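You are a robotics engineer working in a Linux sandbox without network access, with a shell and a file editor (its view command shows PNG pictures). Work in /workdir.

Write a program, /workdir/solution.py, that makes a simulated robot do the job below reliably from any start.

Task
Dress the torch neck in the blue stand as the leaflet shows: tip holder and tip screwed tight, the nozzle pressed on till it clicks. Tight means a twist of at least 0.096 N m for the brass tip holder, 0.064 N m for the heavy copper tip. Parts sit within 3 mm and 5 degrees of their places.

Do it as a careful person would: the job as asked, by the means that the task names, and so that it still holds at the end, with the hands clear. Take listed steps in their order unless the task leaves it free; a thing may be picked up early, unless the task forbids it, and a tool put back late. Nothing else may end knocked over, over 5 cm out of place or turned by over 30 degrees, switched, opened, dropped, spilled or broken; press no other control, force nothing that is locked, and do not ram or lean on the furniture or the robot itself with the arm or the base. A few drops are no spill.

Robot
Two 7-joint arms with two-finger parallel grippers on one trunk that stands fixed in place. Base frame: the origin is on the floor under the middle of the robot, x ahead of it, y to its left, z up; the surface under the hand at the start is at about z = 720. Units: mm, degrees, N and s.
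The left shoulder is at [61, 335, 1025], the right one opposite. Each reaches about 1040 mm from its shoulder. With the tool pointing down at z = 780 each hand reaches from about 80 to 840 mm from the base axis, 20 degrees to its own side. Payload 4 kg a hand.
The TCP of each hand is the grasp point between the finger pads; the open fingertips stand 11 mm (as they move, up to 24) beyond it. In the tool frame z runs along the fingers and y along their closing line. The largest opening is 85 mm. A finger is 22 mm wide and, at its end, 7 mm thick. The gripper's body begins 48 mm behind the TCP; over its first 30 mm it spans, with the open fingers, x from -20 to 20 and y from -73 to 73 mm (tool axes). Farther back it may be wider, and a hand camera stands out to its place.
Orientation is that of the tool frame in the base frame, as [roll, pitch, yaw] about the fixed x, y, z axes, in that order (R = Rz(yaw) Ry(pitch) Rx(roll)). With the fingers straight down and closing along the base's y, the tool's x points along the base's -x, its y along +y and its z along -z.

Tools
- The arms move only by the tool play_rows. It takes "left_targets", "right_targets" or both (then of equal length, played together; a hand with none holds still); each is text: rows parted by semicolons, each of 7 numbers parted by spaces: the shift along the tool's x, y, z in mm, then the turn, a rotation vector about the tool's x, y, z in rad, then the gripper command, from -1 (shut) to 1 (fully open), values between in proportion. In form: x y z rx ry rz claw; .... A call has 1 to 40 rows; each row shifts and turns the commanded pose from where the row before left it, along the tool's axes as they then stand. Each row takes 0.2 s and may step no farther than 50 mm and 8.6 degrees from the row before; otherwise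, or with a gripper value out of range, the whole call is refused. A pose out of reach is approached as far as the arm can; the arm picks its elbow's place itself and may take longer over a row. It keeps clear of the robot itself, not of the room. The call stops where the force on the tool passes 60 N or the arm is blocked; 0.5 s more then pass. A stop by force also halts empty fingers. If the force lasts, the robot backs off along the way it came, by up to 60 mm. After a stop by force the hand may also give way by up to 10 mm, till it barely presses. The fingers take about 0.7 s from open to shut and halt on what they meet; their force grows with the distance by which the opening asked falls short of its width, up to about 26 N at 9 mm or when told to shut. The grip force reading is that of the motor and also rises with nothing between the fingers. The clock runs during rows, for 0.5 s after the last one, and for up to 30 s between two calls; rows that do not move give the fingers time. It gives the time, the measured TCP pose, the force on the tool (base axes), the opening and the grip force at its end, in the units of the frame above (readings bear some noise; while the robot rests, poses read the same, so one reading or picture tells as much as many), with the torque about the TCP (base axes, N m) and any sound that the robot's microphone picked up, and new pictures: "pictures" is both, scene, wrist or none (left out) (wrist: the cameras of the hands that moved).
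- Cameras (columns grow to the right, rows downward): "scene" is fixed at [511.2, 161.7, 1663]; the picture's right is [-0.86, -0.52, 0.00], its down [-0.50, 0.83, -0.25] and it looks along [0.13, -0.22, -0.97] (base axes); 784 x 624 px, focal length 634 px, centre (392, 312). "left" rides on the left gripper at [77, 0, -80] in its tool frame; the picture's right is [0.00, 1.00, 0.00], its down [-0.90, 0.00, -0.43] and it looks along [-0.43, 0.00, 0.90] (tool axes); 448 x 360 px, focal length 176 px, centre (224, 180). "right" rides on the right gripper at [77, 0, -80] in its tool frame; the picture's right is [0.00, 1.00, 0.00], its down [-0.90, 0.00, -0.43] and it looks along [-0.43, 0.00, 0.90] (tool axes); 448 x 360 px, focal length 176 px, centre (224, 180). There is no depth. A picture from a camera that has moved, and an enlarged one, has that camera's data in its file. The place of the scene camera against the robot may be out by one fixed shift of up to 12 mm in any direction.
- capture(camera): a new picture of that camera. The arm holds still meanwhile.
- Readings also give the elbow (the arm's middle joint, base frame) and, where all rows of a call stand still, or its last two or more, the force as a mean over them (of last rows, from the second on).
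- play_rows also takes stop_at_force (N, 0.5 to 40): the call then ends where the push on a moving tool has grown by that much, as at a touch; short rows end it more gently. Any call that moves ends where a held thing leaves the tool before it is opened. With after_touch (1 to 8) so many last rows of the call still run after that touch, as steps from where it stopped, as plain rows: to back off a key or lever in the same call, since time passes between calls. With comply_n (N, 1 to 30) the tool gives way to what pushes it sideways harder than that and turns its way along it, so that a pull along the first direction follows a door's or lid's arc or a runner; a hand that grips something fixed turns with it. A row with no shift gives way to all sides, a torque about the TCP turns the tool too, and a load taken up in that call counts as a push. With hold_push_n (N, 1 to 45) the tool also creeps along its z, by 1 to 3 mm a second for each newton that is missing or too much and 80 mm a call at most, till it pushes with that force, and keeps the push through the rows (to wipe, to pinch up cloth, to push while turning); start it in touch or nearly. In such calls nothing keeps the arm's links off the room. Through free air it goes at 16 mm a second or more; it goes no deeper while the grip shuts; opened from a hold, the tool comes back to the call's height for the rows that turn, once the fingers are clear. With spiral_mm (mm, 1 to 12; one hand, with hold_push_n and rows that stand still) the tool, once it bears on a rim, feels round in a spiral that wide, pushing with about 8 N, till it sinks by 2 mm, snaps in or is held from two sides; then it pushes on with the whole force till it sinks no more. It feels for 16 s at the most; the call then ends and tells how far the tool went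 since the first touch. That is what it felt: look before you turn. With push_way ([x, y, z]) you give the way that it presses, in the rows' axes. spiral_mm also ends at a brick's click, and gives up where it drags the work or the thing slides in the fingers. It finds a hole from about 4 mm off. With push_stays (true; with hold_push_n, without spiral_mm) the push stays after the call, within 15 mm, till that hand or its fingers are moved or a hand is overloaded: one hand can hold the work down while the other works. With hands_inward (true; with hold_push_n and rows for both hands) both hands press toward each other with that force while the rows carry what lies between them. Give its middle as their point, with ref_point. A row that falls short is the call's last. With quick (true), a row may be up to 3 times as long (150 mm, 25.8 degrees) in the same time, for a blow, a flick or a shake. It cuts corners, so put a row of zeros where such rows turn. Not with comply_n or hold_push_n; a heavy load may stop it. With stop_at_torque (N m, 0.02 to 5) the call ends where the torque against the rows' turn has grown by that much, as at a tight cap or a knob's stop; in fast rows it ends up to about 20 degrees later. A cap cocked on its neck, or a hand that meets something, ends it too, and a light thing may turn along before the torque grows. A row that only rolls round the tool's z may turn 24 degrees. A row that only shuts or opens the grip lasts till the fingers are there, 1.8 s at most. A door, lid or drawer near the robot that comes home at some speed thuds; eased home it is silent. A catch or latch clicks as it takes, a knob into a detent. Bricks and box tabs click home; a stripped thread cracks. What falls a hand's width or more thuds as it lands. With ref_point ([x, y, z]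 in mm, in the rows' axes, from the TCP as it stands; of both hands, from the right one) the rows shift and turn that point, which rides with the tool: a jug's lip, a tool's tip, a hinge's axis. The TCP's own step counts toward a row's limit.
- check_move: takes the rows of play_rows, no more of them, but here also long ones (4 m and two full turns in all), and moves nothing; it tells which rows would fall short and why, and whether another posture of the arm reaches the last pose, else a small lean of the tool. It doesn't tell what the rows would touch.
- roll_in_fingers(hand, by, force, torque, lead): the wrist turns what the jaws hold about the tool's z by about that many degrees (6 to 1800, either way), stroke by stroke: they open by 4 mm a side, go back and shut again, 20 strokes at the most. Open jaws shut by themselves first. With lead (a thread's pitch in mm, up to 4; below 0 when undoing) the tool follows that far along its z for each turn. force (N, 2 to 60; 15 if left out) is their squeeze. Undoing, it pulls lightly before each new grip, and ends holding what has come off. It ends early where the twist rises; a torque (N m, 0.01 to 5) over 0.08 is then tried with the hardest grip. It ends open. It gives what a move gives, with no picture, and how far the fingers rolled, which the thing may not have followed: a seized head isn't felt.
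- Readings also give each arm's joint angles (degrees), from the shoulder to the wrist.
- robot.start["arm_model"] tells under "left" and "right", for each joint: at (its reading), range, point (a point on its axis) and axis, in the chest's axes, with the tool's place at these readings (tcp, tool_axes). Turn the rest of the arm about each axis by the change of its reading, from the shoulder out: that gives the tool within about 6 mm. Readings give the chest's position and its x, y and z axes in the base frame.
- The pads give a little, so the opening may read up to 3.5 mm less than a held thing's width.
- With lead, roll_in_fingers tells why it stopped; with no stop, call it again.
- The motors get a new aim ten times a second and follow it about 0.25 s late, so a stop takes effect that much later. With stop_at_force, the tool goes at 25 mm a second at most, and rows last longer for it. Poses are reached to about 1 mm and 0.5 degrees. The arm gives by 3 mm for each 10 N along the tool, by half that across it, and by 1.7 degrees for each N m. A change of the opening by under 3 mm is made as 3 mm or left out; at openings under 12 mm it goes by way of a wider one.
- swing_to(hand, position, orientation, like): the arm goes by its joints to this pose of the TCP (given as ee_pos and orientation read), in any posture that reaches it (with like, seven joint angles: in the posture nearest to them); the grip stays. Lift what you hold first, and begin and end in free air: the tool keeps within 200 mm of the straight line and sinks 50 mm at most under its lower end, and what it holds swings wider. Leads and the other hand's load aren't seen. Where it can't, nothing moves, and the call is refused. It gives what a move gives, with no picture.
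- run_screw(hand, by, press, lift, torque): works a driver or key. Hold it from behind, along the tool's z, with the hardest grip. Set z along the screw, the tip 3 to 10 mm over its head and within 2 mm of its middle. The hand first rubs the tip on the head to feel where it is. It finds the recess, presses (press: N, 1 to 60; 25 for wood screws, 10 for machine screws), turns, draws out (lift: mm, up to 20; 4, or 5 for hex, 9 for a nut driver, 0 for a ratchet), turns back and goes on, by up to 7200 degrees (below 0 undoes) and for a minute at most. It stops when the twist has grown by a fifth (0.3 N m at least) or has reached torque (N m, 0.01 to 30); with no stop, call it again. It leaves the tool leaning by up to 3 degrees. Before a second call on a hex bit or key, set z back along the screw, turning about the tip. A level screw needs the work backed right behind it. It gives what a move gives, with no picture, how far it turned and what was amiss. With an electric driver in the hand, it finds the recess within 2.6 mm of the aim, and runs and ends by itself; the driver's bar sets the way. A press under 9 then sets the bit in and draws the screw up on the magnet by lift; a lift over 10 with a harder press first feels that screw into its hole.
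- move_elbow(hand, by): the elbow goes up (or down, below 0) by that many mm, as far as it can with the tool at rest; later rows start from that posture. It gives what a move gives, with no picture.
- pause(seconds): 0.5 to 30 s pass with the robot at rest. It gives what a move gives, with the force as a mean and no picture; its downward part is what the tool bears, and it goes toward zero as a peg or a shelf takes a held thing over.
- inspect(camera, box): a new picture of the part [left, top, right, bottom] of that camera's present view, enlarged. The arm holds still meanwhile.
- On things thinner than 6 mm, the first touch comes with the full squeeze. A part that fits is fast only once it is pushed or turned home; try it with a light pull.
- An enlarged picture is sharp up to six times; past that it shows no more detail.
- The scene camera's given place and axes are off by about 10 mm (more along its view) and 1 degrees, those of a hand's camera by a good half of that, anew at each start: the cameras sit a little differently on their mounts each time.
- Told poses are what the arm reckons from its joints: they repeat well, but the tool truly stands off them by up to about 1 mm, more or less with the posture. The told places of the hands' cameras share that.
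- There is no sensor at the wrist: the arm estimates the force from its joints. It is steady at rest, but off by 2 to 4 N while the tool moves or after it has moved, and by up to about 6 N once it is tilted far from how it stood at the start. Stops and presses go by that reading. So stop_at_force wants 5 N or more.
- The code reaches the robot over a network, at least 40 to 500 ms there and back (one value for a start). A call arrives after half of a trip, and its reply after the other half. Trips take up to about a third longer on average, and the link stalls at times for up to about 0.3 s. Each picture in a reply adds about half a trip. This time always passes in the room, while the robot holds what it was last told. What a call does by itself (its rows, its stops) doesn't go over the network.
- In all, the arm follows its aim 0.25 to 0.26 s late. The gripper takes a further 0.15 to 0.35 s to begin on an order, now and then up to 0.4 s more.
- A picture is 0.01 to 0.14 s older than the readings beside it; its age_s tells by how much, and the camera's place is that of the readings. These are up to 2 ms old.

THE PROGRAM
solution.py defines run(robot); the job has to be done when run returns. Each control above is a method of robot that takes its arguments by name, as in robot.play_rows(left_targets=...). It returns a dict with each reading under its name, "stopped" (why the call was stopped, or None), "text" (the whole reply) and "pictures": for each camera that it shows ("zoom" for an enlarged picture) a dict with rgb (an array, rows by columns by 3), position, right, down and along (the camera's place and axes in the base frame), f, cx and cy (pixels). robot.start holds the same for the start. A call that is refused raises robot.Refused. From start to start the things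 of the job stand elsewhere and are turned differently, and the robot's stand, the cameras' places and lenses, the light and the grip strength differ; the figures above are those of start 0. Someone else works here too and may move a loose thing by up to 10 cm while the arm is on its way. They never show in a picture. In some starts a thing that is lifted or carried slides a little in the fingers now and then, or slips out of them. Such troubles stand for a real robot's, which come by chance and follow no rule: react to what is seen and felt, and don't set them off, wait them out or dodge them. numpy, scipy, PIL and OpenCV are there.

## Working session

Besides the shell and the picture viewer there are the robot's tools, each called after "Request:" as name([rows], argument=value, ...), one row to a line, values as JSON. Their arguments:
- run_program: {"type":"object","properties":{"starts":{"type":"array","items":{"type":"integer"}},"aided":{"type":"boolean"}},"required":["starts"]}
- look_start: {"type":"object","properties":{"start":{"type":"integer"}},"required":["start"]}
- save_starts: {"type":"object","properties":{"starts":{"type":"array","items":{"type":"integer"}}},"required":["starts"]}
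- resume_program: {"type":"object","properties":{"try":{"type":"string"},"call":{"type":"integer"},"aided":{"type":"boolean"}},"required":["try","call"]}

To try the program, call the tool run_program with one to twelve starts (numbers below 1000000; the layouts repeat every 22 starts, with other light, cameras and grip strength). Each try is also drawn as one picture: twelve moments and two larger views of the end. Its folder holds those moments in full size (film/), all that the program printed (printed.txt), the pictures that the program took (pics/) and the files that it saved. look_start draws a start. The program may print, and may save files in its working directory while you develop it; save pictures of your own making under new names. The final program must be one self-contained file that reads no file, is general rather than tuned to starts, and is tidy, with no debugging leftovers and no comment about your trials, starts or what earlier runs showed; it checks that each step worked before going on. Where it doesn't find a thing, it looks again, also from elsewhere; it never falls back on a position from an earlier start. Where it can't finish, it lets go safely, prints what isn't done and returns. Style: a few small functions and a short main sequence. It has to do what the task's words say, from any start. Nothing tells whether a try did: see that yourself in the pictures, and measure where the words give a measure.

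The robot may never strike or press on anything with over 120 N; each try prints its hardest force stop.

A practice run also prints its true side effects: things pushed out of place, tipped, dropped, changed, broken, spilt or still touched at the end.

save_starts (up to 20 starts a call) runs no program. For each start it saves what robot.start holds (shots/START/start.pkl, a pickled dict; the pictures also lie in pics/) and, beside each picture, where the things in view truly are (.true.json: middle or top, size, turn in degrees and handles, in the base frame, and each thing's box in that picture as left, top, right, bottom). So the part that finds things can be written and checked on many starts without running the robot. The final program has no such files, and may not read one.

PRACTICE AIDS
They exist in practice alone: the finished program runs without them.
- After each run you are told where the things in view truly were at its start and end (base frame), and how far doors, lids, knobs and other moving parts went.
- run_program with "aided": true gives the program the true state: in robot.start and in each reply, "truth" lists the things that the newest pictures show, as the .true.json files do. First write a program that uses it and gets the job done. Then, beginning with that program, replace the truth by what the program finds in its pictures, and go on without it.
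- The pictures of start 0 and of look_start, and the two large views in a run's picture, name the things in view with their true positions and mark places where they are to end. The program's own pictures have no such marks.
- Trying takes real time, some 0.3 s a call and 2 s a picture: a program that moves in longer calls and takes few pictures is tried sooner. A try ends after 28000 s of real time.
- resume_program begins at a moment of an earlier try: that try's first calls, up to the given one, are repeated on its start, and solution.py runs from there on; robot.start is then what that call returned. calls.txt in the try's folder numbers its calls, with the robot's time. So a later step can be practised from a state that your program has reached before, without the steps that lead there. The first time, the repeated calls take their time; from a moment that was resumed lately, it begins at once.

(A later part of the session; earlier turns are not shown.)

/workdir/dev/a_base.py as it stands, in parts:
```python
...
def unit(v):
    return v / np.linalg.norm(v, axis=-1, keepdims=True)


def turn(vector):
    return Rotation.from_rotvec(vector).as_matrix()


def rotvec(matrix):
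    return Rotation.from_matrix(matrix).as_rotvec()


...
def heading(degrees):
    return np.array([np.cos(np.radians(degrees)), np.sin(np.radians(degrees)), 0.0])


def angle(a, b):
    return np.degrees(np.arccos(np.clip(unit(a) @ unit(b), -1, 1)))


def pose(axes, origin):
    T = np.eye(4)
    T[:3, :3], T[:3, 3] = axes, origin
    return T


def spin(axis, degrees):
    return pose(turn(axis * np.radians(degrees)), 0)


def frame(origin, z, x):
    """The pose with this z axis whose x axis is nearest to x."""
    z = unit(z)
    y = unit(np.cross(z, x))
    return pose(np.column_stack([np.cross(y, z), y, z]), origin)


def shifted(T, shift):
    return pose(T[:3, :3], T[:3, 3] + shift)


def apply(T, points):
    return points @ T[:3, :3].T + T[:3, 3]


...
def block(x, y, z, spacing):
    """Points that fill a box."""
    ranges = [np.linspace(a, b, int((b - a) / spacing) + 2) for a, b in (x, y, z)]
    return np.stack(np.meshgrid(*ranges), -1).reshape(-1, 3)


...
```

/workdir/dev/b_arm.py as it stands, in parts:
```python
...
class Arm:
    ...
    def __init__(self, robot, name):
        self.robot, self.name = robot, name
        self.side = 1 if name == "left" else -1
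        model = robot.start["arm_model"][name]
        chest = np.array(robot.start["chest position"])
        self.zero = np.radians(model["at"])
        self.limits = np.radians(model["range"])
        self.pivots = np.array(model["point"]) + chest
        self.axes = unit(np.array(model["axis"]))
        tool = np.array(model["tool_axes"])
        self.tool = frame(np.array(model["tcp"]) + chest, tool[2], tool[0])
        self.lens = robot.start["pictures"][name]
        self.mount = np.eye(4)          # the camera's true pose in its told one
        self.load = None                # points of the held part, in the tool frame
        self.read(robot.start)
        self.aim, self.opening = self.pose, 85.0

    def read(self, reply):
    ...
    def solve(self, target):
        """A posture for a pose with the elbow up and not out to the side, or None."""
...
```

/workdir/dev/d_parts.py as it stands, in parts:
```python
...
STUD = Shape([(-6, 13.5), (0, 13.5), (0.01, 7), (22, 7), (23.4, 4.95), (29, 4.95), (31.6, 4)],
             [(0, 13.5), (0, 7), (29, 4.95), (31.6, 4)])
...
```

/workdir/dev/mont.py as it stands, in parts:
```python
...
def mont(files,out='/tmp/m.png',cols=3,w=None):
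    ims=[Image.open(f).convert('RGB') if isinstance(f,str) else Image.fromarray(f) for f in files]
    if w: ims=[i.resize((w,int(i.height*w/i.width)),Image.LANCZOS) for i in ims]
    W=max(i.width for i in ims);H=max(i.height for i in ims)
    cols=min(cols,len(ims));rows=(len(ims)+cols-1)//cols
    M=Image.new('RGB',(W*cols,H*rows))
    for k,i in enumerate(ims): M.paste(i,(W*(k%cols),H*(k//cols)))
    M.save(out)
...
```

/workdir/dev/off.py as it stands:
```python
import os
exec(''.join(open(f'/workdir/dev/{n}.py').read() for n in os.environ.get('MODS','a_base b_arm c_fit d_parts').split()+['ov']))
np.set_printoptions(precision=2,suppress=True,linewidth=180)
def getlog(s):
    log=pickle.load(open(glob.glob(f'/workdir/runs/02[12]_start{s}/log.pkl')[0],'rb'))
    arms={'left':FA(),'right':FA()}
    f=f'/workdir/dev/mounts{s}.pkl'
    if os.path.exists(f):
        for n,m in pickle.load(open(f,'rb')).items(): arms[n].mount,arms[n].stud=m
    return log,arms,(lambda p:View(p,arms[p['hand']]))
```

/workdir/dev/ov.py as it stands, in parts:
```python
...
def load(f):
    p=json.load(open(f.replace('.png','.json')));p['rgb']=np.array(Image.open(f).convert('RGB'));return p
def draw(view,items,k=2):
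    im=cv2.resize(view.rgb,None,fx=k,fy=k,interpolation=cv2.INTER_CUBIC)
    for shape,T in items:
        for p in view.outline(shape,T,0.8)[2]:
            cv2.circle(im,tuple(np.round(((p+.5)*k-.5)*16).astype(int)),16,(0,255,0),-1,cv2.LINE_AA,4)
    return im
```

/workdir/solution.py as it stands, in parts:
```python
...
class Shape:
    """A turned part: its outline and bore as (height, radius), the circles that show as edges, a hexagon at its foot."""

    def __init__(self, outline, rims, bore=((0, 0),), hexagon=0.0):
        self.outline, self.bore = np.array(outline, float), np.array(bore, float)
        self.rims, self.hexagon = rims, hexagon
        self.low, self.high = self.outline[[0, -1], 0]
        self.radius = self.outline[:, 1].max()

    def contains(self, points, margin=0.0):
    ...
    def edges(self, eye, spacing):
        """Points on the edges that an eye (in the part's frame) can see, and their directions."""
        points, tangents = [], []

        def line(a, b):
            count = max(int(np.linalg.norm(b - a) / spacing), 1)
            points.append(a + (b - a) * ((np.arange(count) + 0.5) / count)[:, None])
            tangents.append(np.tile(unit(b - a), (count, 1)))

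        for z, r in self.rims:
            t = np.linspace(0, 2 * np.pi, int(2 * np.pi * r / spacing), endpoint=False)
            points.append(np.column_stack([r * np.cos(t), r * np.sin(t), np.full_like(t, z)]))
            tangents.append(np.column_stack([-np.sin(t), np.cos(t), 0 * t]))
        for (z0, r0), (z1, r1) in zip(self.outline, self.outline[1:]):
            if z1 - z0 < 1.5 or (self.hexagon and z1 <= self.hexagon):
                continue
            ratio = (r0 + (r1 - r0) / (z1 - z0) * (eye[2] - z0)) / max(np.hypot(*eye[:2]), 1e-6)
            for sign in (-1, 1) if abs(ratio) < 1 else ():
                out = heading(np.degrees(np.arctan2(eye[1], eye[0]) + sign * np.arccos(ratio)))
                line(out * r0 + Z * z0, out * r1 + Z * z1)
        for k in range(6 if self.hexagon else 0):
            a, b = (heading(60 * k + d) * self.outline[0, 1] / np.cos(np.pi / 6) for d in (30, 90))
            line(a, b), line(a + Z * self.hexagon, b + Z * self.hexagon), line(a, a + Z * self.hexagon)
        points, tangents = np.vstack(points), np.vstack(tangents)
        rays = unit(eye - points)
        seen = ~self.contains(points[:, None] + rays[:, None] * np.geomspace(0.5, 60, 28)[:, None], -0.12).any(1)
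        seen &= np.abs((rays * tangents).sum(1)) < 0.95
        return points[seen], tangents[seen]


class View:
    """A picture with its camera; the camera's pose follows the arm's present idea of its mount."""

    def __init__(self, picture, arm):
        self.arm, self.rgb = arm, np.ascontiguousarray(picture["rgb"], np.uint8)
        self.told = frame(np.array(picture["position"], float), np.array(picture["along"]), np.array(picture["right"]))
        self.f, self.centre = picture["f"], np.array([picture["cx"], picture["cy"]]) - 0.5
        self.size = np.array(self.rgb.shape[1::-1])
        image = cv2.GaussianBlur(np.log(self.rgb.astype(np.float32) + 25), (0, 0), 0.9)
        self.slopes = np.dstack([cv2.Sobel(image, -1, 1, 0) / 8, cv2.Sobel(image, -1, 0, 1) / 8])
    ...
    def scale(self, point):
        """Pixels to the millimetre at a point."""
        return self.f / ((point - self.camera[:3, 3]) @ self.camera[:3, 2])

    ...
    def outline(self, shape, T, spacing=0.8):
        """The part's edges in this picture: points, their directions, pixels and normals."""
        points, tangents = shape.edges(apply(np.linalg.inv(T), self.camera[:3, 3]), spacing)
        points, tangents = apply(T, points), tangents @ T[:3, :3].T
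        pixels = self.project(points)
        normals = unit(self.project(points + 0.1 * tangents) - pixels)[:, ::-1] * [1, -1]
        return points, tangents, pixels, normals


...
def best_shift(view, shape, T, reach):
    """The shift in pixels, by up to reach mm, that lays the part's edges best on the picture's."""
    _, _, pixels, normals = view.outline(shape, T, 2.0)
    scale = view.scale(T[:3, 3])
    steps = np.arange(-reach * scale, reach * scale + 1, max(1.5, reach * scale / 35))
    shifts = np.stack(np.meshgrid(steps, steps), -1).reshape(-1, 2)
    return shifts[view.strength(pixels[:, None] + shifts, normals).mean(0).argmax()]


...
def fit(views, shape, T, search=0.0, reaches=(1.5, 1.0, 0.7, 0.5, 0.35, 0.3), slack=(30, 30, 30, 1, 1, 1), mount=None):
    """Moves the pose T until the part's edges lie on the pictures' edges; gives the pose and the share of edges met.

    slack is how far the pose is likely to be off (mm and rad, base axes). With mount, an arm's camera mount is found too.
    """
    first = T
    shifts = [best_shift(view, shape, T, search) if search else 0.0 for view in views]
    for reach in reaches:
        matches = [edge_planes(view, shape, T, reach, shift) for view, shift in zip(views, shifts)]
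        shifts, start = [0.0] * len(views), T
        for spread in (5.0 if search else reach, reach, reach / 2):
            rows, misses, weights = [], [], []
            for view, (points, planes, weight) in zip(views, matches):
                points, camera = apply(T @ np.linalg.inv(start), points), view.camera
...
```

```bash
cd /workdir; cat > dev/c_fit.py <<'E'


# ---------------------------------------------------------------- shapes and pictures

class Shape:
    """A turned part: its outline and bore as (height, radius), the circles that show as edges, a hexagon at its foot."""

    def __init__(self, outline, rims, bore=((0, 0),), hexagon=0.0):
        self.outline, self.bore = np.array(outline, float), np.array(bore, float)
        self.rims, self.hexagon = rims, hexagon
        self.low, self.high = self.outline[[0, -1], 0]
        self.middle = Z * (self.low + self.high) / 2

    def contains(self, points, margin=0.0):
        x, y, z = np.moveaxis(points, -1, 0)
        radius = np.hypot(x, y)
        if self.hexagon:
            flats = radius * np.cos((np.arctan2(y, x) + np.pi / 6) % (np.pi / 3) - np.pi / 6)
            radius = np.where(z < self.hexagon, flats, radius)
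        return ((z > self.low - margin) & (z < self.high + margin) & (radius < np.interp(z, *self.outline.T) + margin)
                & (radius >= np.interp(z, *self.bore.T) - margin))

    def surface(self):
        """Points all over the part's outside."""
        heights = np.linspace(self.low, self.high, int((self.high - self.low) / 2) + 2)
        return np.array([heading(a) * np.interp(z, *self.outline.T) + Z * z for z in heights for a in range(0, 360, 20)])

    def edges(self, eye, spacing):
        """Points on the edges that an eye (in the part's frame) can see, and their directions."""
        points, tangents = [], []

        def straight(a, b):
            count = max(int(np.linalg.norm(b - a) / spacing), 1)
            points.append(a + (b - a) * ((np.arange(count) + 0.5) / count)[:, None])
            tangents.append(np.tile(unit(b - a), (count, 1)))

        for z, r in self.rims:
            t = np.linspace(0, 2 * np.pi, int(2 * np.pi * r / spacing), endpoint=False)
            points.append(np.column_stack([r * np.cos(t), r * np.sin(t), np.full_like(t, z)]))
            tangents.append(np.column_stack([-np.sin(t), np.cos(t), 0 * t]))
        for (z0, r0), (z1, r1) in zip(self.outline, self.outline[1:]):
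            if z1 - z0 < 1.5 or (self.hexagon and z1 <= self.hexagon):
                continue
            ratio = (r0 + (r1 - r0) / (z1 - z0) * (eye[2] - z0)) / max(np.hypot(*eye[:2]), 1e-6)
            for sign in (-1, 1) if abs(ratio) < 1 else ():
                out = heading(np.degrees(np.arctan2(eye[1], eye[0]) + sign * np.arccos(ratio)))
                straight(out * r0 + Z * z0, out * r1 + Z * z1)
        for k in range(6 if self.hexagon else 0):
            a, b = (heading(60 * k + d) * self.outline[0, 1] / np.cos(np.pi / 6) for d in (30, 90))
            for start, end in ((a, b), (a + Z * self.hexagon, b + Z * self.hexagon), (a, a + Z * self.hexagon)):
                straight(start, end)
        points, tangents = np.vstack(points), np.vstack(tangents)
        rays = unit(eye - points)
        seen = ~self.contains(points[:, None] + rays[:, None] * 0.5 * 1.2 ** np.arange(28)[:, None], -0.12).any(1)
        seen &= np.abs((rays * tangents).sum(1)) < 0.95
        return points[seen], tangents[seen]


class View:
    """A picture with its camera; the camera's pose follows the arm's present idea of its mount."""

    def __init__(self, picture, arm):
        self.arm, self.rgb = arm, np.ascontiguousarray(picture["rgb"], np.uint8)
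        self.told = frame(np.array(picture["position"], float), np.array(picture["along"]), np.array(picture["right"]))
        self.f, self.centre = picture["f"], np.array([picture["cx"], picture["cy"]]) - 0.5
        self.size = np.array(self.rgb.shape[1::-1])
        self.image = cv2.GaussianBlur(np.log(self.rgb.astype(np.float32) + 25), (0, 0), 0.9)
        self.slopes = cv2.Sobel(self.image, -1, 1, 0) / 8, cv2.Sobel(self.image, -1, 0, 1) / 8
        self.grain = float(np.median(np.linalg.norm(np.dstack(self.slopes), axis=2))) + 0.002
        self.maps = {}

    @property
    def camera(self):
        return self.told @ self.arm.mount

    def project(self, points):
        local = apply(np.linalg.inv(self.camera), points)
        return local[..., :2] / local[..., 2:] * self.f + self.centre

    def rays(self, pixels):
        local = np.concatenate([(pixels - self.centre) / self.f, np.ones(pixels.shape[:-1] + (1,))], -1)
        return unit(local @ self.camera[:3, :3].T)

    def scale(self, point):
        """Pixels to the millimetre at a point."""
        return self.f / ((point - self.camera[:3, 3]) @ self.camera[:3, 2])

    def sharpness(self, slopes, nx, ny):
        """How clearly these slopes show an edge with this normal, from 0 to 1."""
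        over = ((slopes[0] * nx + slopes[1] * ny) ** 2).sum(-1)
        along = ((slopes[1] * nx - slopes[0] * ny) ** 2).sum(-1)
        clean = np.sqrt(np.maximum(over - 3 * along, 0))
        return clean / (clean + 5 * self.grain)

    def strength(self, pixels, normals):
        """The same at these pixels (points by samples), for each point's normal."""
        return self.sharpness([sample(s, pixels) for s in self.slopes], normals[:, None, :1], normals[:, None, 1:])

    def outline(self, shape, T, spacing=0.8):
        """The part's edges in this picture: points, their directions, pixels and normals."""
        points, tangents = shape.edges(apply(np.linalg.inv(T), self.camera[:3, 3]), spacing)
        points, tangents = apply(T, points), tangents @ T[:3, :3].T
        pixels = self.project(points)
        normals = unit(self.project(points + 0.1 * tangents) - pixels)[:, ::-1] * [1, -1]
        return points, tangents, pixels, normals

    def chroma(self):
        """Red against green and green against blue, as they differ from the table's grey."""
        chroma = -np.diff(self.image, axis=2)
        return chroma - self.arm.white

    def shows(self, colour):
        """Where the picture has a colour, given as bounds of its chroma."""
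        chroma = self.chroma()
        return ((chroma > colour[0]) & (chroma < colour[1])).all(2).astype(np.float32)

    def directions(self, colour):
        """At half size and a little spread: the edges in eight directions that border on a colour."""
        if colour not in self.maps:
            near = cv2.dilate(self.shows(colour), np.ones((5, 5)))
            maps = [self.sharpness(self.slopes, *heading(22.5 * k)[:2].astype(np.float32)) * near for k in range(8)]
            maps = [cv2.dilate(m, np.ones((3, 3)))[::2, ::2] for m in maps]
            self.maps[colour] = [np.pad(np.maximum(m, 0.7 * cv2.dilate(m, np.ones((3, 3)))), BORDER) for m in maps]
        return self.maps[colour]

    def match(self, shape, colour, T, shifts):
        """How well the part's edges lie on the picture's, for each shift of its pose."""
        _, _, pixels, normals = self.outline(shape, T, 2.5)
        middle = apply(T, shape.middle)
        offsets = np.clip(np.round((pixels - self.project(middle)) / 2).astype(int), -BORDER, BORDER)
        cells = np.round(np.clip(self.project(middle + shifts), 0, self.size - 2) / 2).astype(int) + BORDER
        low, high, maps = cells.min(0), cells.max(0) + 1, self.directions(colour)
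        kinds = np.round(np.arctan2(normals[:, 1], normals[:, 0]) * 8 / np.pi).astype(int) % 8
        total = sum(maps[k][low[1] + y:high[1] + y, low[0] + x:high[0] + x] for (x, y), k in zip(offsets, kinds))
        return total[tuple((cells - low).T[::-1])] / len(kinds)


BORDER = 100


def sample(image, pixels):
    pixels = np.ascontiguousarray(pixels, np.float32)
    return cv2.remap(image, pixels, None, cv2.INTER_LINEAR, borderMode=cv2.BORDER_CONSTANT)


def best_shift(view, shape, T, reach):
    """The shift in pixels, by up to reach mm, that lays the part's edges best on the picture's."""
    _, _, pixels, normals = view.outline(shape, T, 2.0)
    scale = view.scale(T[:3, 3])
    steps = np.arange(-reach * scale, reach * scale + 1, max(1.5, reach * scale / 35))
    shifts = np.stack(np.meshgrid(steps, steps), -1).reshape(-1, 2)
    return shifts[view.strength(pixels[:, None] + shifts, normals).mean(0).argmax()]


def edge_planes(view, shape, T, reach, shift):
    """The part's edge points; for each the plane (camera axes) in which the picture shows that edge, and a weight."""
    points, tangents, pixels, normals = view.outline(shape, T)
    pixels, rows = pixels + shift, np.arange(len(points))
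    steps = np.linspace(-1, 1, 25) * max(reach * view.scale(T[:3, 3]), 2.0)
    strength = view.strength(pixels[:, None] + normals[:, None] * steps[:, None], normals)
    peaks = (strength[:, 1:-1] >= strength[:, :-2]) & (strength[:, 1:-1] > strength[:, 2:])
    best = (strength[:, 1:-1] * peaks * (1 - 0.7 * np.linspace(-1, 1, 25)[1:-1] ** 2)).argmax(1) + 1
    before, top, after = (strength[rows, best + k] for k in (-1, 0, 1))
    offset = steps[best] + np.clip((after - before) / (4 * top - 2 * (before + after) + 1e-9), -1, 1) * np.diff(steps)[0]
    planes = unit(np.cross(view.rays(pixels + normals * offset[:, None]), tangents)) @ view.camera[:3, :3]
    inside = ((pixels > 1) & (pixels < view.size - 2)).all(1)
    return apply(np.linalg.inv(T), points[inside]), planes[inside], (top * peaks[rows, best - 1])[inside]


def fit(views, shape, T, search=0.0, slack=(30, 30, 30), tilt=(1, 1, 1), axes=np.eye(3), mount=None,
        reaches=(2.5, 1.5, 1.0, 0.7, 0.5, 0.35, 0.3)):
    """Moves the pose T until the part's edges lie on the pictures' edges; gives the pose and the share of edges met.

    slack (mm) and tilt (rad) tell how far T is likely to be off along and about the axes. With mount, that arm's
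    camera mount is found too.
    """
    first, own = T, np.outer(T[:3, 2], T[:3, 2])
    prior = np.diag(0.25 / np.r_[np.ones(6), 7, 7, 7, 0.012, 0.012, 0.012] ** 2)
    prior[:3, :3] = axes / np.square(slack) @ axes.T / 4
    prior[3:6, 3:6] = (np.eye(3) - own) @ (axes / np.square(tilt) @ axes.T / 4) @ (np.eye(3) - own) + own
    shifts = [best_shift(view, shape, T, search) if search else 0.0 for view in views]
    for reach in reaches:
        matches = [edge_planes(view, shape, T, reach, shift) for view, shift in zip(views, shifts)]
        for spread in (5.0 if search else reach, reach, reach / 2):
            rows, misses = [], []
            for view, (points, planes, _) in zip(views, matches):
                points, camera = apply(T, points), view.camera
                local, normals = apply(np.linalg.inv(camera), points), planes @ camera[:3, :3].T
                rows.append(np.hstack([normals, np.cross(points - T[:3, 3], normals),
                                       -np.hstack([planes, np.cross(local, planes)]) * (view.arm is mount)]))
                misses.append((planes * local).sum(1))
            J, miss, weight = np.vstack(rows), np.concatenate(misses), np.concatenate([m[2] for m in matches])
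            trust = weight / (1 + (miss / spread) ** 2) ** 2
            known = mount.mount if mount else np.eye(4)
            off = np.r_[(T - first)[:3, 3], rotvec(T[:3, :3] @ first[:3, :3].T), known[:3, 3], rotvec(known[:3, :3])]
            hessian = J.T @ (J * trust[:, None]) + prior
            hessian[3:6, 3:6] += np.outer(T[:3, 2], T[:3, 2]) * (0 if shape.hexagon else 1e6)
            change = -np.linalg.solve(hessian, J.T @ (trust * miss) + prior @ off)
            T = pose(turn(change[3:6]) @ T[:3, :3], T[:3, 3] + change[:3])
            if mount:
                mount.mount = known @ pose(turn(change[9:]), change[6:9])
        search, shifts = 0.0, [0.0] * len(views)
    return T, float(np.sum(np.minimum(weight / 0.45, 1) * (np.abs(miss) < 0.3)) / max(len(miss), 1))
E
cat > /tmp/cal.py <<'E'
exec(open('/workdir/dev/off.py').read())
for s in range(12):
    log,arms,V=getlog(s);out={}
    t=log['truth']['blue torch neck stand'];stud=np.array([*t['centre'][:2],797])+heading(t['yaw'])*30
    for n,a in arms.items():
        a.mount=np.eye(4);t0=time.time()
        views=[V(p) for p in log[n]]
        T,q=fit(views,STUD,pose(np.eye(3),stud+[4,-4,0]),search=14,tilt=(.001,)*3,mount=a)
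        T,q=fit(views,STUD,T,search=2,tilt=(.001,)*3,mount=a)
        res=[]
        for v in views:
            T1,q1=fit([v],STUD,T,search=2,slack=(3,3,.01),tilt=(1e-4,)*3,axes=v.camera[:3,:3]);res.append(np.linalg.norm(T1[:3,3]-T[:3,3]))
        print(s,n,T[:3,3]-stud,a.mount[:3,3],np.degrees(rotvec(a.mount[:3,:3])),round(q,2),np.array(res))
        out[n]=(a.mount,T[:3,3])
    pickle.dump(out,open(f'/workdir/dev/mounts{s}.pkl','wb'))
E
python3 /tmp/cal.py
```

```text
0 left [0.03 0.06 0.43] [2.05 0.59 2.55] [-0.68  0.18 -0.02] 0.85 [0.17 0.15 0.14 0.06 0.13 0.21 0.07 0.12 0.23 0.36 0.28 0.31]
0 right [ 1.01 -1.05 -0.25] [ 0.03 -4.06 -2.94] [-0.28 -0.13 -0.01] 0.75 [0.1  0.08 0.09 0.04 0.04 0.06 0.18 0.27 0.9  0.81 0.46 0.62]
1 left [ 0.3  -0.51  1.13] [-3.5  -2.94 -4.97] [-0.22 -0.59 -0.04] 0.91 [0.07 0.29 0.05 0.1  0.32 0.08 0.12 0.23 0.04 0.03 0.09 0.03]
1 right [ 0.08  0.44 -0.17] [ 4.96 -1.27  9.43] [ 0.26  0.11 -0.17] 0.91 [0.25 0.25 0.14 0.04 0.19 0.09 0.06 0.14 0.23 0.26 0.11 0.15]
2 left [-0.09 -1.33  1.56] [ 3.01 -1.66 -8.22] [ 0.67  0.69 -0.01] 0.66 [0.3  0.17 0.13 0.03 0.29 0.06 0.14 0.17 1.15 1.17 0.65 0.64]
2 right [-0.08 -0.94  0.41] [-2.9   2.15 -6.63] [-0.4   0.25 -0.11] 0.9 [0.11 0.36 0.03 0.1  0.04 0.22 0.05 0.22 0.19 0.14 0.28 0.05]
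3 left [0.58 0.23 0.34] [-6.89 -4.18 -1.56] [-0.11  0.31  0.24] 0.86 [0.32 0.12 0.07 0.03 0.18 0.15 0.06 0.13 0.59 0.07 0.41 0.12]
3 right [-0.63  0.1   0.26] [ 0.54 -1.96  6.65] [-0.04 -0.28 -0.02] 0.87 [0.07 0.25 0.32 0.04 0.18 0.42 0.12 0.14 0.13 0.09 0.12 0.11]
4 left [ 0.87 -0.71  0.42] [-1.74 -8.17  5.1 ] [ 0.31 -0.08 -0.49] 0.87 [0.33 0.15 0.05 0.17 0.16 0.13 0.13 0.18 0.17 0.07 0.04 0.11]
4 right [ 0.77 -0.59  0.28] [-1.81  2.91 -2.97] [ 0.26 -0.71  0.38] 0.87 [0.2  0.16 0.02 0.06 0.09 0.14 0.07 0.09 0.22 0.29 0.16 0.17]
5 left [-0.24 -0.57  0.43] [0.77 1.24 8.13] [ 0.74  0.13 -0.04] 0.9 [0.15 0.05 0.1  0.02 0.11 0.06 0.19 0.1  0.24 0.14 0.02 0.11]
5 right [-0.29 -0.13 -0.25] [3.33 4.9  8.51] [ 0.43 -0.24  0.16] 0.9 [0.18 0.11 0.06 0.11 0.19 0.2  0.06 0.06 0.33 0.15 0.07 0.16]
6 left [-0.53  1.63  1.61] [  3.92   1.17 -10.53] [ 0.09  0.14 -0.1 ] 0.74 [0.34 0.24 0.01 0.12 0.08 0.1  0.13 0.05 0.95 0.79 0.27 0.64]
6 right [-0.14  0.27 -0.76] [-4.14 -2.59 -3.81] [ 0.1   0.52 -0.23] 0.85 [0.04 0.05 0.04 0.04 0.02 0.1  0.19 1.34 0.08 0.09 0.31 0.29]
7 left [-0.23 -0.64  0.55] [ 9.25  2.89 -5.14] [-0.36  0.51  0.02] 0.84 [0.34 0.05 0.2  0.1  0.08 0.13 0.09 0.41 0.3  0.11 0.09 0.26]
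7 right [ 0.35 -0.06 -0.22] [ 6.63 -1.56 -9.98] [ 0.32 -0.16 -0.04] 0.91 [0.06 0.03 0.14 0.09 0.03 0.12 0.32 0.08 0.13 0.16 0.04 0.05]
8 left [ 0.32  0.39 -0.16] [-2.8  -1.04 -8.45] [-0.02  0.85  0.13] 0.91 [0.15 0.09 0.06 0.01 0.12 0.02 0.09 0.11 0.18 0.3  0.21 0.21]
8 right [-0.17  0.29  0.27] [ 3.15 -5.48  8.54] [ 0.05 -0.65 -0.68] 0.89 [0.11 0.06 0.11 0.08 0.08 0.02 0.39 0.03 0.1  0.06 0.06]
9 left [ 0.34 -0.56  0.61] [ 5.14 -0.09 -6.39] [ 0.68  0.47 -0.65] 0.9 [0.07 0.07 0.18 0.07 0.16 0.15 0.08 0.02 0.28 0.14 0.15 0.2 ]
9 right [ 0.57 -0.43  0.34] [0.74 1.41 9.27] [-0.07  0.11 -0.15] 0.83 [0.38 0.01 0.1  0.08 0.07 0.24 0.19 0.07 0.31 0.06 0.23 0.09]
10 left [1.63 0.44 0.24] [ 3.38 -3.85 -8.59] [-0.33  0.31  0.68] 0.88 [0.02 0.11 0.07 0.13 0.21 0.05 0.13 0.02 0.29 0.12 0.13 0.12]
10 right [ 0.4  -0.41 -0.24] [ 5.47 -1.68 10.54] [-0.5   0.13 -0.3 ] 0.92 [0.03 0.15 0.06 0.04 0.04 0.27 0.04 0.12 0.04 0.2  0.14 0.02]
11 left [0.69 0.51 0.31] [-1.88 -2.82 -4.81] [-0.27 -0.2  -0.2 ] 0.82 [0.4  0.03 0.19 0.16 0.06 0.4  0.12 0.23 0.14 0.06 0.14]
11 right [ 0.48 -0.12 -0.11] [-1.66 -0.78 -7.6 ] [ 0.14 -0.19  0.05] 0.81 [0.23 0.04 0.08 0.15 0.14 0.42 0.24 0.05 0.19 0.33 0.02 0.29]
```

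```bash
cd /workdir; cat > dev/d_parts.py <<'E'


def ring(radius, height, bore, chamfer):
    inside = [(0, bore + chamfer), (chamfer, bore), (height - chamfer, bore), (height, bore + chamfer)]
    outside = [(0, radius), (height, radius)]
    return Shape(outside, outside + inside, inside)


def resting(tilts, step, around=360):
    """Orientations with the axis at these tilts from upright, for headings a step apart."""
    return [spin(Z, h) @ spin(X, t) for t in tilts for h in range(0, around, step if t % 180 else 360)]


STUD = Shape([(-6, 13.5), (0, 13.5), (0.01, 7), (22, 7), (23.4, 4.95), (29, 4.95), (31.6, 4)],
             [(0, 13.5), (0, 7), (29, 4.95), (31.6, 4)])
SHAPES = {
    "insulator": ring(10, 12, 7.3, 1),
    "spring": ring(9.6, 10, 7.3, 1),
    "holder": Shape([(0, 8.5), (12, 8.5), (12.01, 6.2), (30, 6.2)], [(12.01, 6.2), (20, 6.2), (30, 6.2)], hexagon=12),
    "diffuser": ring(9.5, 17, 6.6, 1),
    "tip": Shape([(0, 2.8), (2.8, 3.9), (8, 3.9), (8.01, 6), (30, 6), (38, 3.4)], [(0, 2.8), (8.01, 6), (38, 3.4)]),
    "nozzle": Shape([(0, 13.5), (14, 13.5), (14.01, 13), (54, 13), (82, 10)], [(0, 13.5), (0, 11.3), (14, 13.5), (82, 10), (82, 8.8)],
                    [(0, 11.3), (1, 10.3), (54, 10.3), (82, 8.8)]),
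}
RINGS = resting([0, 25], 60) + resting([50], 20) + resting([90], 15, 180)
POSES = {"insulator": RINGS, "spring": RINGS, "diffuser": RINGS,
         "holder": resting([0, 65, 90, 115], 10) , "tip": resting([72, 90, 108], 8), "nozzle": resting([0, 80, 90, 100], 5)}
ANY = ((-9, -9), (9, 9))


def matches(views, shape, colour, poses, places):
    """For each orientation the best of the places, with its score; the best first."""
    middle, found = places.mean(0), []
    for T in poses:
        T = shifted(T, middle - apply(T, shape.middle))
        scores = np.mean([view.match(shape, colour, T, places - middle) for view in views], axis=0)
        found.append((scores.max(), shifted(T, places[scores.argmax()] - middle)))
    return sorted(found, key=lambda item: -item[0])
E
cat >> dev/off.py <<'E'
def white(view):
    c=-np.diff(view.image,axis=2)[::8,::8].reshape(-1,2);w=np.median(c,0)
    for _ in range(3): w=np.median(c[(np.abs(c-w)<.15).all(1)],0)
    return w
E
cat > /tmp/p.py <<'E'
exec(open('/workdir/dev/off.py').read())
from multiprocessing import Pool
def job(s):
    log,arms,V=getlog(s);res={};lines=[]
    for p in log['survey']: arms[p['hand']].white=white(V(p))
    for n,(out,t,c) in log['close'].items():
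        t0=time.time()
        narrow=[V(o[0]) for o in out];wide=[V(o[1]) for o in out]
        places=np.r_[c[:2],0]+[3,-2,0]+block((-8,8),(-8,8),(724,748),1.6)
        f=matches(wide,SHAPES[n],ANY,POSES[n],places)
        t1=time.time()
        fits=[fit(narrow,SHAPES[n],T) for _,T in f[:4]]
        T,q=max(fits,key=lambda f:f[1]);res[n]=T
        lines.append(f"{s} {n:9} sc {f[0][0]:.2f} q {np.array([x[1] for x in fits])} err {apply(T,SHAPES[n].middle)-t['centre']} tilt {angle(T[:3,2],Z):.0f}/{t['tilt']} {t1-t0:.1f}s {time.time()-t1:.1f}s")
    return res,lines,[a.white for a in arms.values()]
if __name__=='__main__':
    r=Pool(2).map(job,range(12))
    for x in r: print('\n'.join(x[1]),x[2])
    pickle.dump([x[0] for x in r],open('/workdir/dev/poses.pkl','wb'))
E
OMP_NUM_THREADS=1 python3 /tmp/p.py
```

```text
0 insulator sc 0.76 q [0.83 0.56 0.56 0.47] err [ 0.32 -0.3  -0.31] tilt 0/0 0.4s 0.2s
0 spring    sc 0.70 q [0.66 0.54 0.46 0.51] err [-0.54 -0.07 -0.83] tilt 1/0 0.4s 0.2s
0 holder    sc 0.56 q [0.48 0.54 0.36 0.48] err [-0.42 -0.08 -0.56] tilt 94/96 0.8s 0.3s
0 diffuser  sc 0.75 q [0.71 0.5  0.53 0.5 ] err [ 0.38 -2.06 -0.47] tilt 1/0 0.4s 0.2s
0 tip       sc 0.81 q [0.7 0.7 0.7 0.7] err [ 0.38 -1.77 -1.18] tilt 89/90 0.7s 0.2s
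0 nozzle    sc 0.60 q [0.5  0.36 0.5  0.35] err [ 0.78 -0.92 -1.16] tilt 89/90 1.3s 0.3s [array([0.04, 0.02], dtype=float32), array([0.02, 0.03], dtype=float32)]
1 insulator sc 0.83 q [0.89 0.59 0.41 0.65] err [0.86 0.1  0.73] tilt 1/0 0.4s 0.2s
1 spring    sc 0.81 q [0.87 0.62 0.59 0.61] err [ 1.13 -0.07  0.18] tilt 1/0 0.4s 0.2s
1 holder    sc 0.66 q [0.63 0.75 0.41 0.53] err [ 0.09 -0.37  0.38] tilt 96/96 0.8s 0.3s
1 diffuser  sc 0.79 q [0.8  0.53 0.53 0.54] err [-0.04  0.33 -0.07] tilt 1/0 0.4s 0.2s
1 tip       sc 0.66 q [0.75 0.75 0.74 0.74] err [ 0.17  1.09 -0.73] tilt 90/90 0.6s 0.1s
1 nozzle    sc 0.60 q [0.43 0.37 0.31 0.39] err [ 0.75  0.49 -0.15] tilt 99/103 1.2s 0.3s [array([0.02, 0.03], dtype=float32), array([0.01, 0.02], dtype=float32)]
2 insulator sc 0.74 q [0.89 0.55 0.53 0.6 ] err [ 0.64 -1.39  0.83] tilt 0/0 0.4s 0.2s
2 spring    sc 0.80 q [0.78 0.53 0.43 0.53] err [ 0.13 -1.39 -0.3 ] tilt 1/0 0.4s 0.2s
2 holder    sc 0.58 q [0.26 0.64 0.58 0.36] err [ 0.14 -1.26  0.53] tilt 96/96 0.8s 0.3s
2 diffuser  sc 0.80 q [0.76 0.51 0.42 0.54] err [-0.58 -1.02  0.3 ] tilt 0/0 0.4s 0.2s
2 tip       sc 0.77 q [0.72 0.73 0.73 0.72] err [-0.69 -0.8  -0.94] tilt 90/90 0.7s 0.2s
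2 nozzle    sc 0.62 q [0.39 0.41 0.42 0.33] err [-0.62 -1.38  0.14] tilt 85/90 1.3s 0.3s [array([0.05, 0.05], dtype=float32), array([0.05, 0.04], dtype=float32)]
3 insulator sc 0.87 q [0.93 0.49 0.46 0.66] err [ 0.6   0.04 -0.67] tilt 0/0 0.4s 0.2s
3 spring    sc 0.84 q [0.8  0.57 0.58 0.62] err [ 0.35  0.28 -1.4 ] tilt 1/0 0.4s 0.2s
3 holder    sc 0.70 q [0.41 0.67 0.38 0.34] err [ 0.75  0.72 -0.67] tilt 96/96 0.9s 0.3s
3 diffuser  sc 0.81 q [0.69 0.54 0.47 0.58] err [-0.01  0.07 -0.21] tilt 0/0 0.4s 0.2s
3 tip       sc 0.80 q [0.67 0.67 0.68 0.68] err [ 0.33  0.16 -0.7 ] tilt 90/90 0.6s 0.1s
3 nozzle    sc 0.65 q [0.41 0.36 0.37 0.43] err [ 1.31  1.33 -1.46] tilt 92/90 1.2s 0.3s [array([0.07, 0.09], dtype=float32), array([0.08, 0.09], dtype=float32)]
4 insulator sc 0.75 q [0.92 0.53 0.59 0.53] err [ 0.7  -0.81 -0.41] tilt 0/0 0.4s 0.2s
4 spring    sc 0.73 q [0.78 0.52 0.52 0.55] err [ 0.81 -0.66 -0.7 ] tilt 0/0 0.4s 0.2s
4 holder    sc 0.59 q [0.32 0.56 0.65 0.82] err [ 0.88 -0.98 -0.12] tilt 96/96 0.8s 0.3s
4 diffuser  sc 0.66 q [0.59 0.54 0.41 0.3 ] err [ 1.16 -0.2  -0.12] tilt 91/90 0.4s 0.2s
4 tip       sc 0.75 q [0.74 0.74 0.73 0.73] err [ 1.08 -0.25 -0.52] tilt 89/90 0.7s 0.2s
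4 nozzle    sc 0.53 q [0.36 0.33 0.33 0.27] err [ 0.58 -1.23 -1.23] tilt 88/90 1.3s 0.3s [array([0.03, 0.03], dtype=float32), array([0.04, 0.02], dtype=float32)]
5 insulator sc 0.77 q [0.9  0.5  0.46 0.63] err [ 0.15 -0.1  -0.15] tilt 0/180 0.4s 0.2s
5 spring    sc 0.79 q [0.74 0.49 0.55 0.56] err [ 0.3  -0.16 -0.46] tilt 0/0 0.4s 0.2s
5 holder    sc 0.63 q [0.54 0.62 0.78 0.81] err [ 0.31 -0.64 -0.01] tilt 96/96 0.8s 0.3s
5 diffuser  sc 0.77 q [0.83 0.46 0.42 0.56] err [-0.53 -0.43 -0.75] tilt 0/0 0.4s 0.2s
5 tip       sc 0.82 q [0.78 0.78 0.79 0.56] err [-0.1  -0.56 -1.56] tilt 90/90 0.7s 0.2s
5 nozzle    sc 0.56 q [0.39 0.38 0.33 0.34] err [ 1.56 -0.55 -3.97] tilt 84/90 1.2s 0.3s [array([0.05, 0.02], dtype=float32), array([ 0.01, -0.02], dtype=float32)]
6 insulator sc 0.80 q [0.93 0.6  0.57 0.59] err [-0.22  0.99  1.21] tilt 0/180 0.4s 0.2s
6 spring    sc 0.76 q [0.84 0.49 0.55 0.49] err [-0.92  1.26  0.77] tilt 0/0 0.4s 0.2s
6 holder    sc 0.64 q [0.63 0.86 0.63 0.64] err [-0.72  1.27  1.4 ] tilt 96/96 0.8s 0.3s
6 diffuser  sc 0.80 q [0.83 0.52 0.54 0.57] err [ 0.17 -0.03 -0.67] tilt 1/0 0.4s 0.2s
6 tip       sc 0.77 q [0.76 0.76 0.76 0.77] err [ 0.3  -0.49 -1.99] tilt 89/90 0.7s 0.2s
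6 nozzle    sc 0.60 q [0.45 0.37 0.35 0.36] err [ 0.06 -0.11 -1.17] tilt 89/90 1.3s 0.3s [array([0.02, 0.03], dtype=float32), array([0.05, 0.03], dtype=float32)]
7 insulator sc 0.77 q [0.86 0.54 0.44 0.61] err [-1.02  0.17 -0.19] tilt 0/0 0.4s 0.2s
7 spring    sc 0.71 q [0.82 0.51 0.56 0.72] err [-0.42 -0.01 -0.86] tilt 1/180 0.4s 0.2s
7 holder    sc 0.62 q [0.66 0.44 0.44 0.88] err [-0.76 -0.41 -0.3 ] tilt 96/96 0.8s 0.3s
7 diffuser  sc 0.80 q [0.72 0.55 0.53 0.51] err [ 0.15 -0.08 -0.6 ] tilt 0/0 0.4s 0.2s
7 tip       sc 0.74 q [0.74 0.67 0.74 0.71] err [ 0.4   0.81 -1.03] tilt 89/90 0.7s 0.2s
7 nozzle    sc 0.66 q [0.43 0.47 0.39 0.45] err [-0.26 -0.5  -0.48] tilt 89/90 1.3s 0.3s [array([0.02, 0.02], dtype=float32), array([0.03, 0.02], dtype=float32)]
8 insulator sc 0.84 q [0.91 0.53 0.68 0.5 ] err [ 0.37  0.14 -0.47] tilt 0/0 0.4s 0.2s
8 spring    sc 0.76 q [0.74 0.73 0.38 0.47] err [ 0.6   0.44 -0.43] tilt 54/53 0.4s 0.2s
8 holder    sc 0.64 q [0.61 0.75 0.24 0.55] err [ 0.08  0.16 -0.21] tilt 96/96 0.8s 0.3s
8 diffuser  sc 0.74 q [0.8  0.5  0.55 0.49] err [-0.43 -0.28 -0.52] tilt 0/0 0.4s 0.2s
8 tip       sc 0.79 q [0.8  0.8  0.8  0.58] err [-0.13 -0.33 -0.98] tilt 90/90 0.7s 0.2s
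8 nozzle    sc 0.62 q [0.42 0.41 0.4  0.41] err [ 0.77  0.91 -4.5 ] tilt 87/82 1.3s 0.3s [array([0.04, 0.04], dtype=float32), array([-0.,  0.], dtype=float32)]
9 insulator sc 0.86 q [0.92 0.61 0.56 0.47] err [-0.22 -0.56 -0.24] tilt 0/0 0.4s 0.2s
9 spring    sc 0.80 q [0.86 0.53 0.59 0.82] err [-0.04  0.26 -1.06] tilt 0/0 0.4s 0.2s
9 holder    sc 0.69 q [0.82 0.83 0.84 0.84] err [ 0.16  0.23 -0.08] tilt 63/63 0.7s 0.3s
9 diffuser  sc 0.74 q [0.72 0.42 0.47 0.47] err [ 0.64 -0.55 -0.02] tilt 0/0 0.4s 0.2s
9 tip       sc 0.71 q [0.73 0.74 0.73 0.73] err [ 0.35 -0.28 -1.06] tilt 90/90 0.7s 0.1s
9 nozzle    sc 0.48 q [0.31 0.31 0.34 0.33] err [ 3.09 -0.48 -6.13] tilt 95/89 1.2s 0.3s [array([0.01, 0.02], dtype=float32), array([-0.02, -0.01], dtype=float32)]
10 insulator sc 0.81 q [0.89 0.42 0.43 0.64] err [ 0.78  1.3  -0.3 ] tilt 0/0 0.4s 0.2s
10 spring    sc 0.76 q [0.64 0.33 0.56 0.33] err [ 1.37  1.08 -0.96] tilt 53/53 0.4s 0.2s
10 holder    sc 0.59 q [0.59 0.76 0.39 0.24] err [0.93 1.5  0.27] tilt 97/96 0.8s 0.3s
10 diffuser  sc 0.83 q [0.77 0.5  0.52 0.53] err [ 0.2   0.14 -0.99] tilt 1/0 0.4s 0.2s
10 tip       sc 0.80 q [0.69 0.69 0.69 0.68] err [ 0.18  0.16 -1.44] tilt 90/90 0.7s 0.2s
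10 nozzle    sc 0.57 q [0.47 0.46 0.36 0.39] err [ 0.55  0.44 -0.55] tilt 89/90 1.2s 0.3s [array([0.01, 0.  ], dtype=float32), array([0.06, 0.05], dtype=float32)]
11 insulator sc 0.84 q [0.86 0.52 0.53 0.52] err [ 0.5   0.72 -0.38] tilt 0/0 0.4s 0.2s
11 spring    sc 0.79 q [0.48 0.47 0.51 0.49] err [ 0.65  0.2  -0.79] tilt 11/0 0.4s 0.2s
11 holder    sc 0.68 q [0.23 0.55 0.52 0.73] err [ 0.71  0.59 -0.42] tilt 96/96 0.8s 0.3s
11 diffuser  sc 0.83 q [0.67 0.45 0.47 0.45] err [ 0.4  -0.16  0.1 ] tilt 1/0 0.4s 0.2s
11 tip       sc 0.78 q [0.61 0.61 0.61 0.6 ] err [ 0.13 -0.26 -0.94] tilt 90/90 0.7s 0.2s
11 nozzle    sc 0.48 q [0.24 0.21 0.31 0.25] err [-0.56  0.29 -0.86] tilt 93/90 1.3s 0.3s [array([0.02, 0.07], dtype=float32), array([-0.01,  0.01], dtype=float32)]
```

```bash
cd /workdir; cat > /tmp/dims.py <<'E'
exec(open('/workdir/dev/off.py').read())
from multiprocessing import Pool
P=pickle.load(open('/workdir/dev/poses.pkl','rb'))
M={'insulator':(lambda p:ring(*p),[10,12,7.3,1]),'spring':(lambda p:ring(*p),[9.6,10,7.3,1]),'diffuser':(lambda p:ring(*p),[9.5,17,6.6,1]),
'tip':(lambda p:Shape([(0,p[0]),(p[1],p[2]),(p[3],p[2]),(p[3]+.01,p[4]),(p[5],p[4]),(p[6],p[7])],[(0,p[0]),(p[3]+.01,p[4]),(p[6],p[7])]),[2.8,2.8,3.9,8,6,30,38,3.4]),
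'holder':(lambda p:Shape([(0,p[0]),(p[1],p[0]),(p[1]+.01,p[2]),(p[4],p[2])],[(0,p[5]),(p[1]+.01,p[2]),(p[3],p[2]),(p[4],p[2]),(p[4],p[6])],hexagon=p[1]),[8.5,12,6.2,20,30,5.8,4.4]),
'nozzle':(lambda p:Shape([(0,p[0]),(p[1],p[0]),(p[1]+.01,p[2]),(p[3],p[2]),(p[4],p[5])],[(0,p[0]),(0,p[6]),(p[1],p[0]),(p[4],p[5]),(p[4],p[7])],[(0,p[6]),(54,p[6]),(p[4],p[7])]),[13.5,14,13,54,82,10,11,8.8])}
def job(n):
    data=[]
    for s in range(12):
        if n=='nozzle' and s in (1,2,5,8,9,11): continue
        if n=='spring' and s==11: continue
        log,arms,V=getlog(s);data.append([[V(o[0]) for o in log['close'][n][0]],P[s][n]])
    f,p=M[n];p=np.array(p,float)
    def ev(p,keep=False):
        sh=f(p);tot=[]
        for d in data:
            T,q=fit(d[0],sh,d[1],reaches=(.7,.4))
            if keep:d[1]=T
            tot.append(np.mean([v.strength(o[2][:,None],o[3]).mean() for v in d[0] for o in [v.outline(sh,T)]]))
        return np.mean(tot)
    best=ev(p,True)
    for step in (.8,.4,.4,.2,.2,.1,.1):
        for i in range(len(p)):
            for sg in (1,-1):
                c=p.copy();c[i]+=sg*step
                if c[i]<=0.05: continue
                e=ev(c)
                if e>best: best,p=e,c;break
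        best=ev(p,True)
    print(n,p,round(best,3),flush=True)
    mont([draw(v,[(f(p),d[1])],2)[110:610,150:750] for d in data[:3] for v in d[0][::3]],out=f'/tmp/d_{n}.png',cols=3)
if __name__=='__main__': Pool(2).map(job,sys.argv[1:],1)
E
time OMP_NUM_THREADS=1 python3 /tmp/dims.py nozzle holder tip spring diffuser insulator
```

```text
nozzle [13.1 12.5 13.5 54.6 83.6 10.2  9.4  7.4] 0.529
holder [ 8.5 11.9  6.2 19.9 29.9  5.   6. ] 0.635
tip [ 2.6  3.6  3.7  8.   5.7 30.3 38.   3.2] 0.727
spring [9.6 9.5 7.4 1. ] 0.641
diffuser [ 9.7 16.   6.6  0.3] 0.698
insulator [10.1 11.7  7.2  1.1] 0.758
real	1m5.227s
user	1m54.985s
sys	0m1.273s
```

View /tmp/d_nozzle.png

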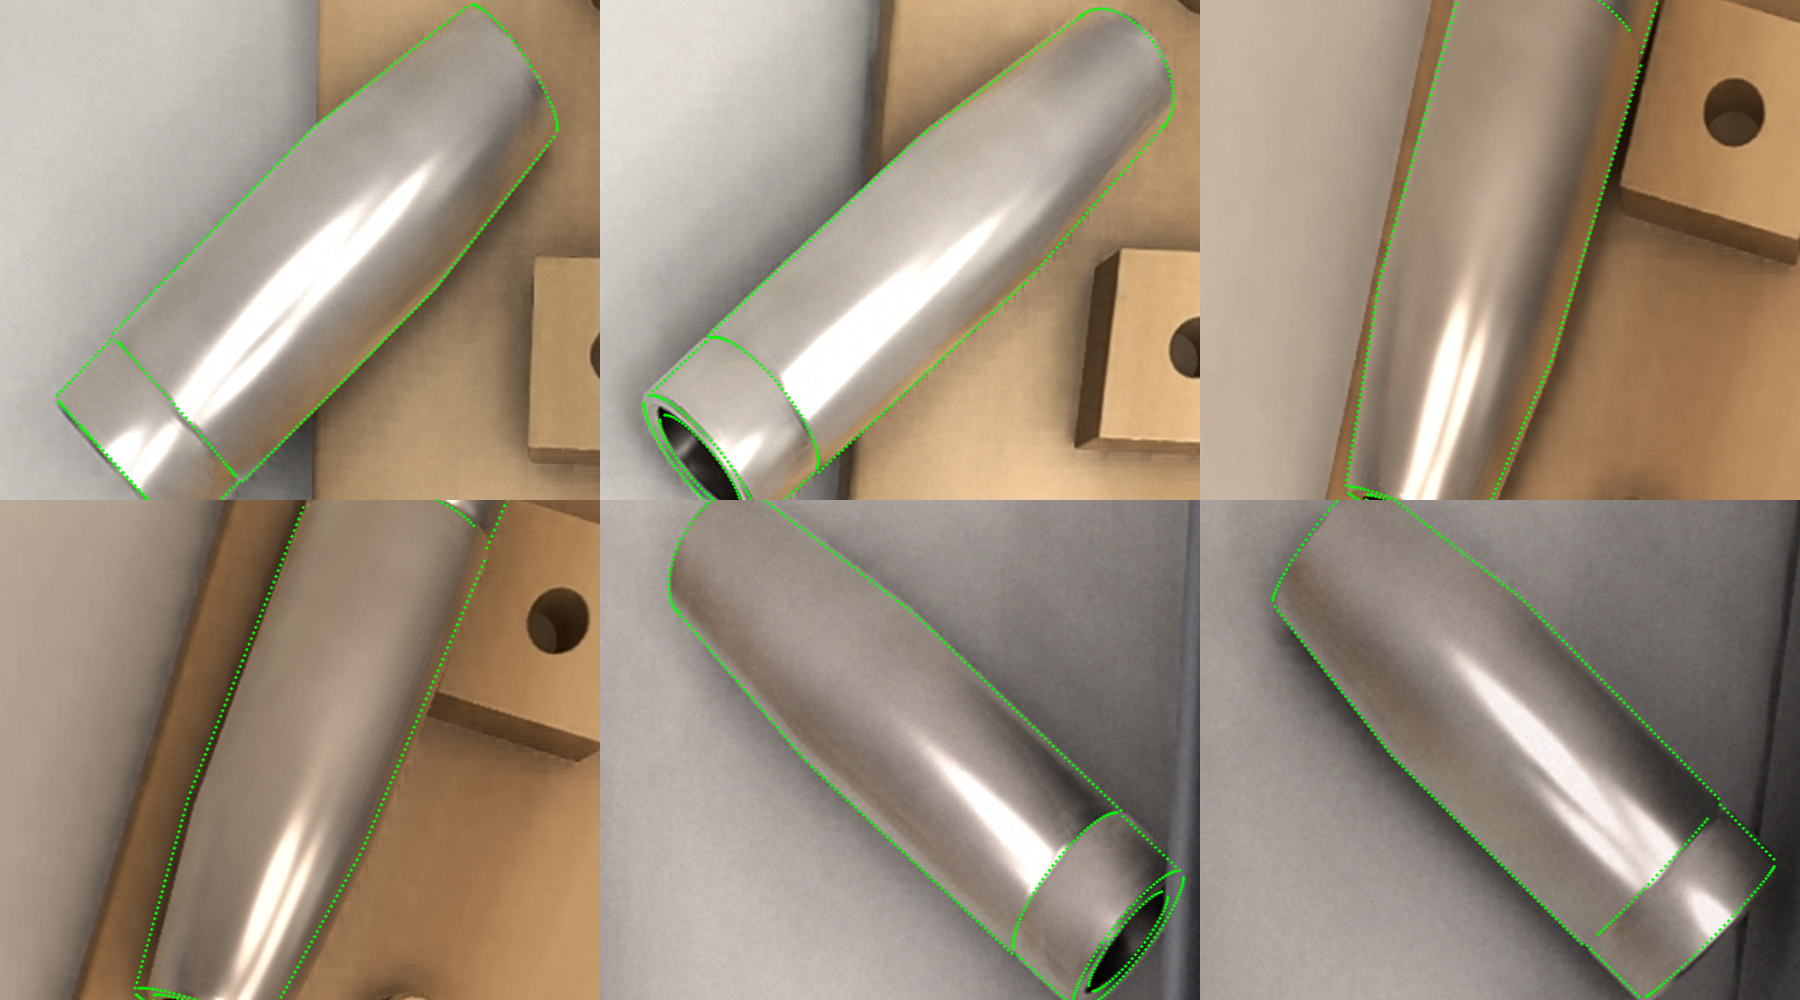

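```bash
cd /workdir; cat > /tmp/v.py <<'E'
exec(open('/workdir/dev/off.py').read())
ims=[]
for s,n,k in [(0,'nozzle',1),(7,'nozzle',0),(7,'nozzle',2),(10,'nozzle',0),(10,'nozzle',2),(4,'nozzle',3),(4,'diffuser',0),(4,'diffuser',1),(4,'diffuser',2),(8,'spring',0),(9,'holder',0),(9,'holder',2)]:
    log,arms,V=getlog(s);im=log['close'][n][0][k][0]['rgb']
    if n!='nozzle': im=cv2.resize(im[90:270,112:336],None,fx=2,fy=2,interpolation=cv2.INTER_CUBIC)
    ims.append(im)
mont(ims,cols=4)
E
python3 /tmp/v.py
```

```text
(no output)
```

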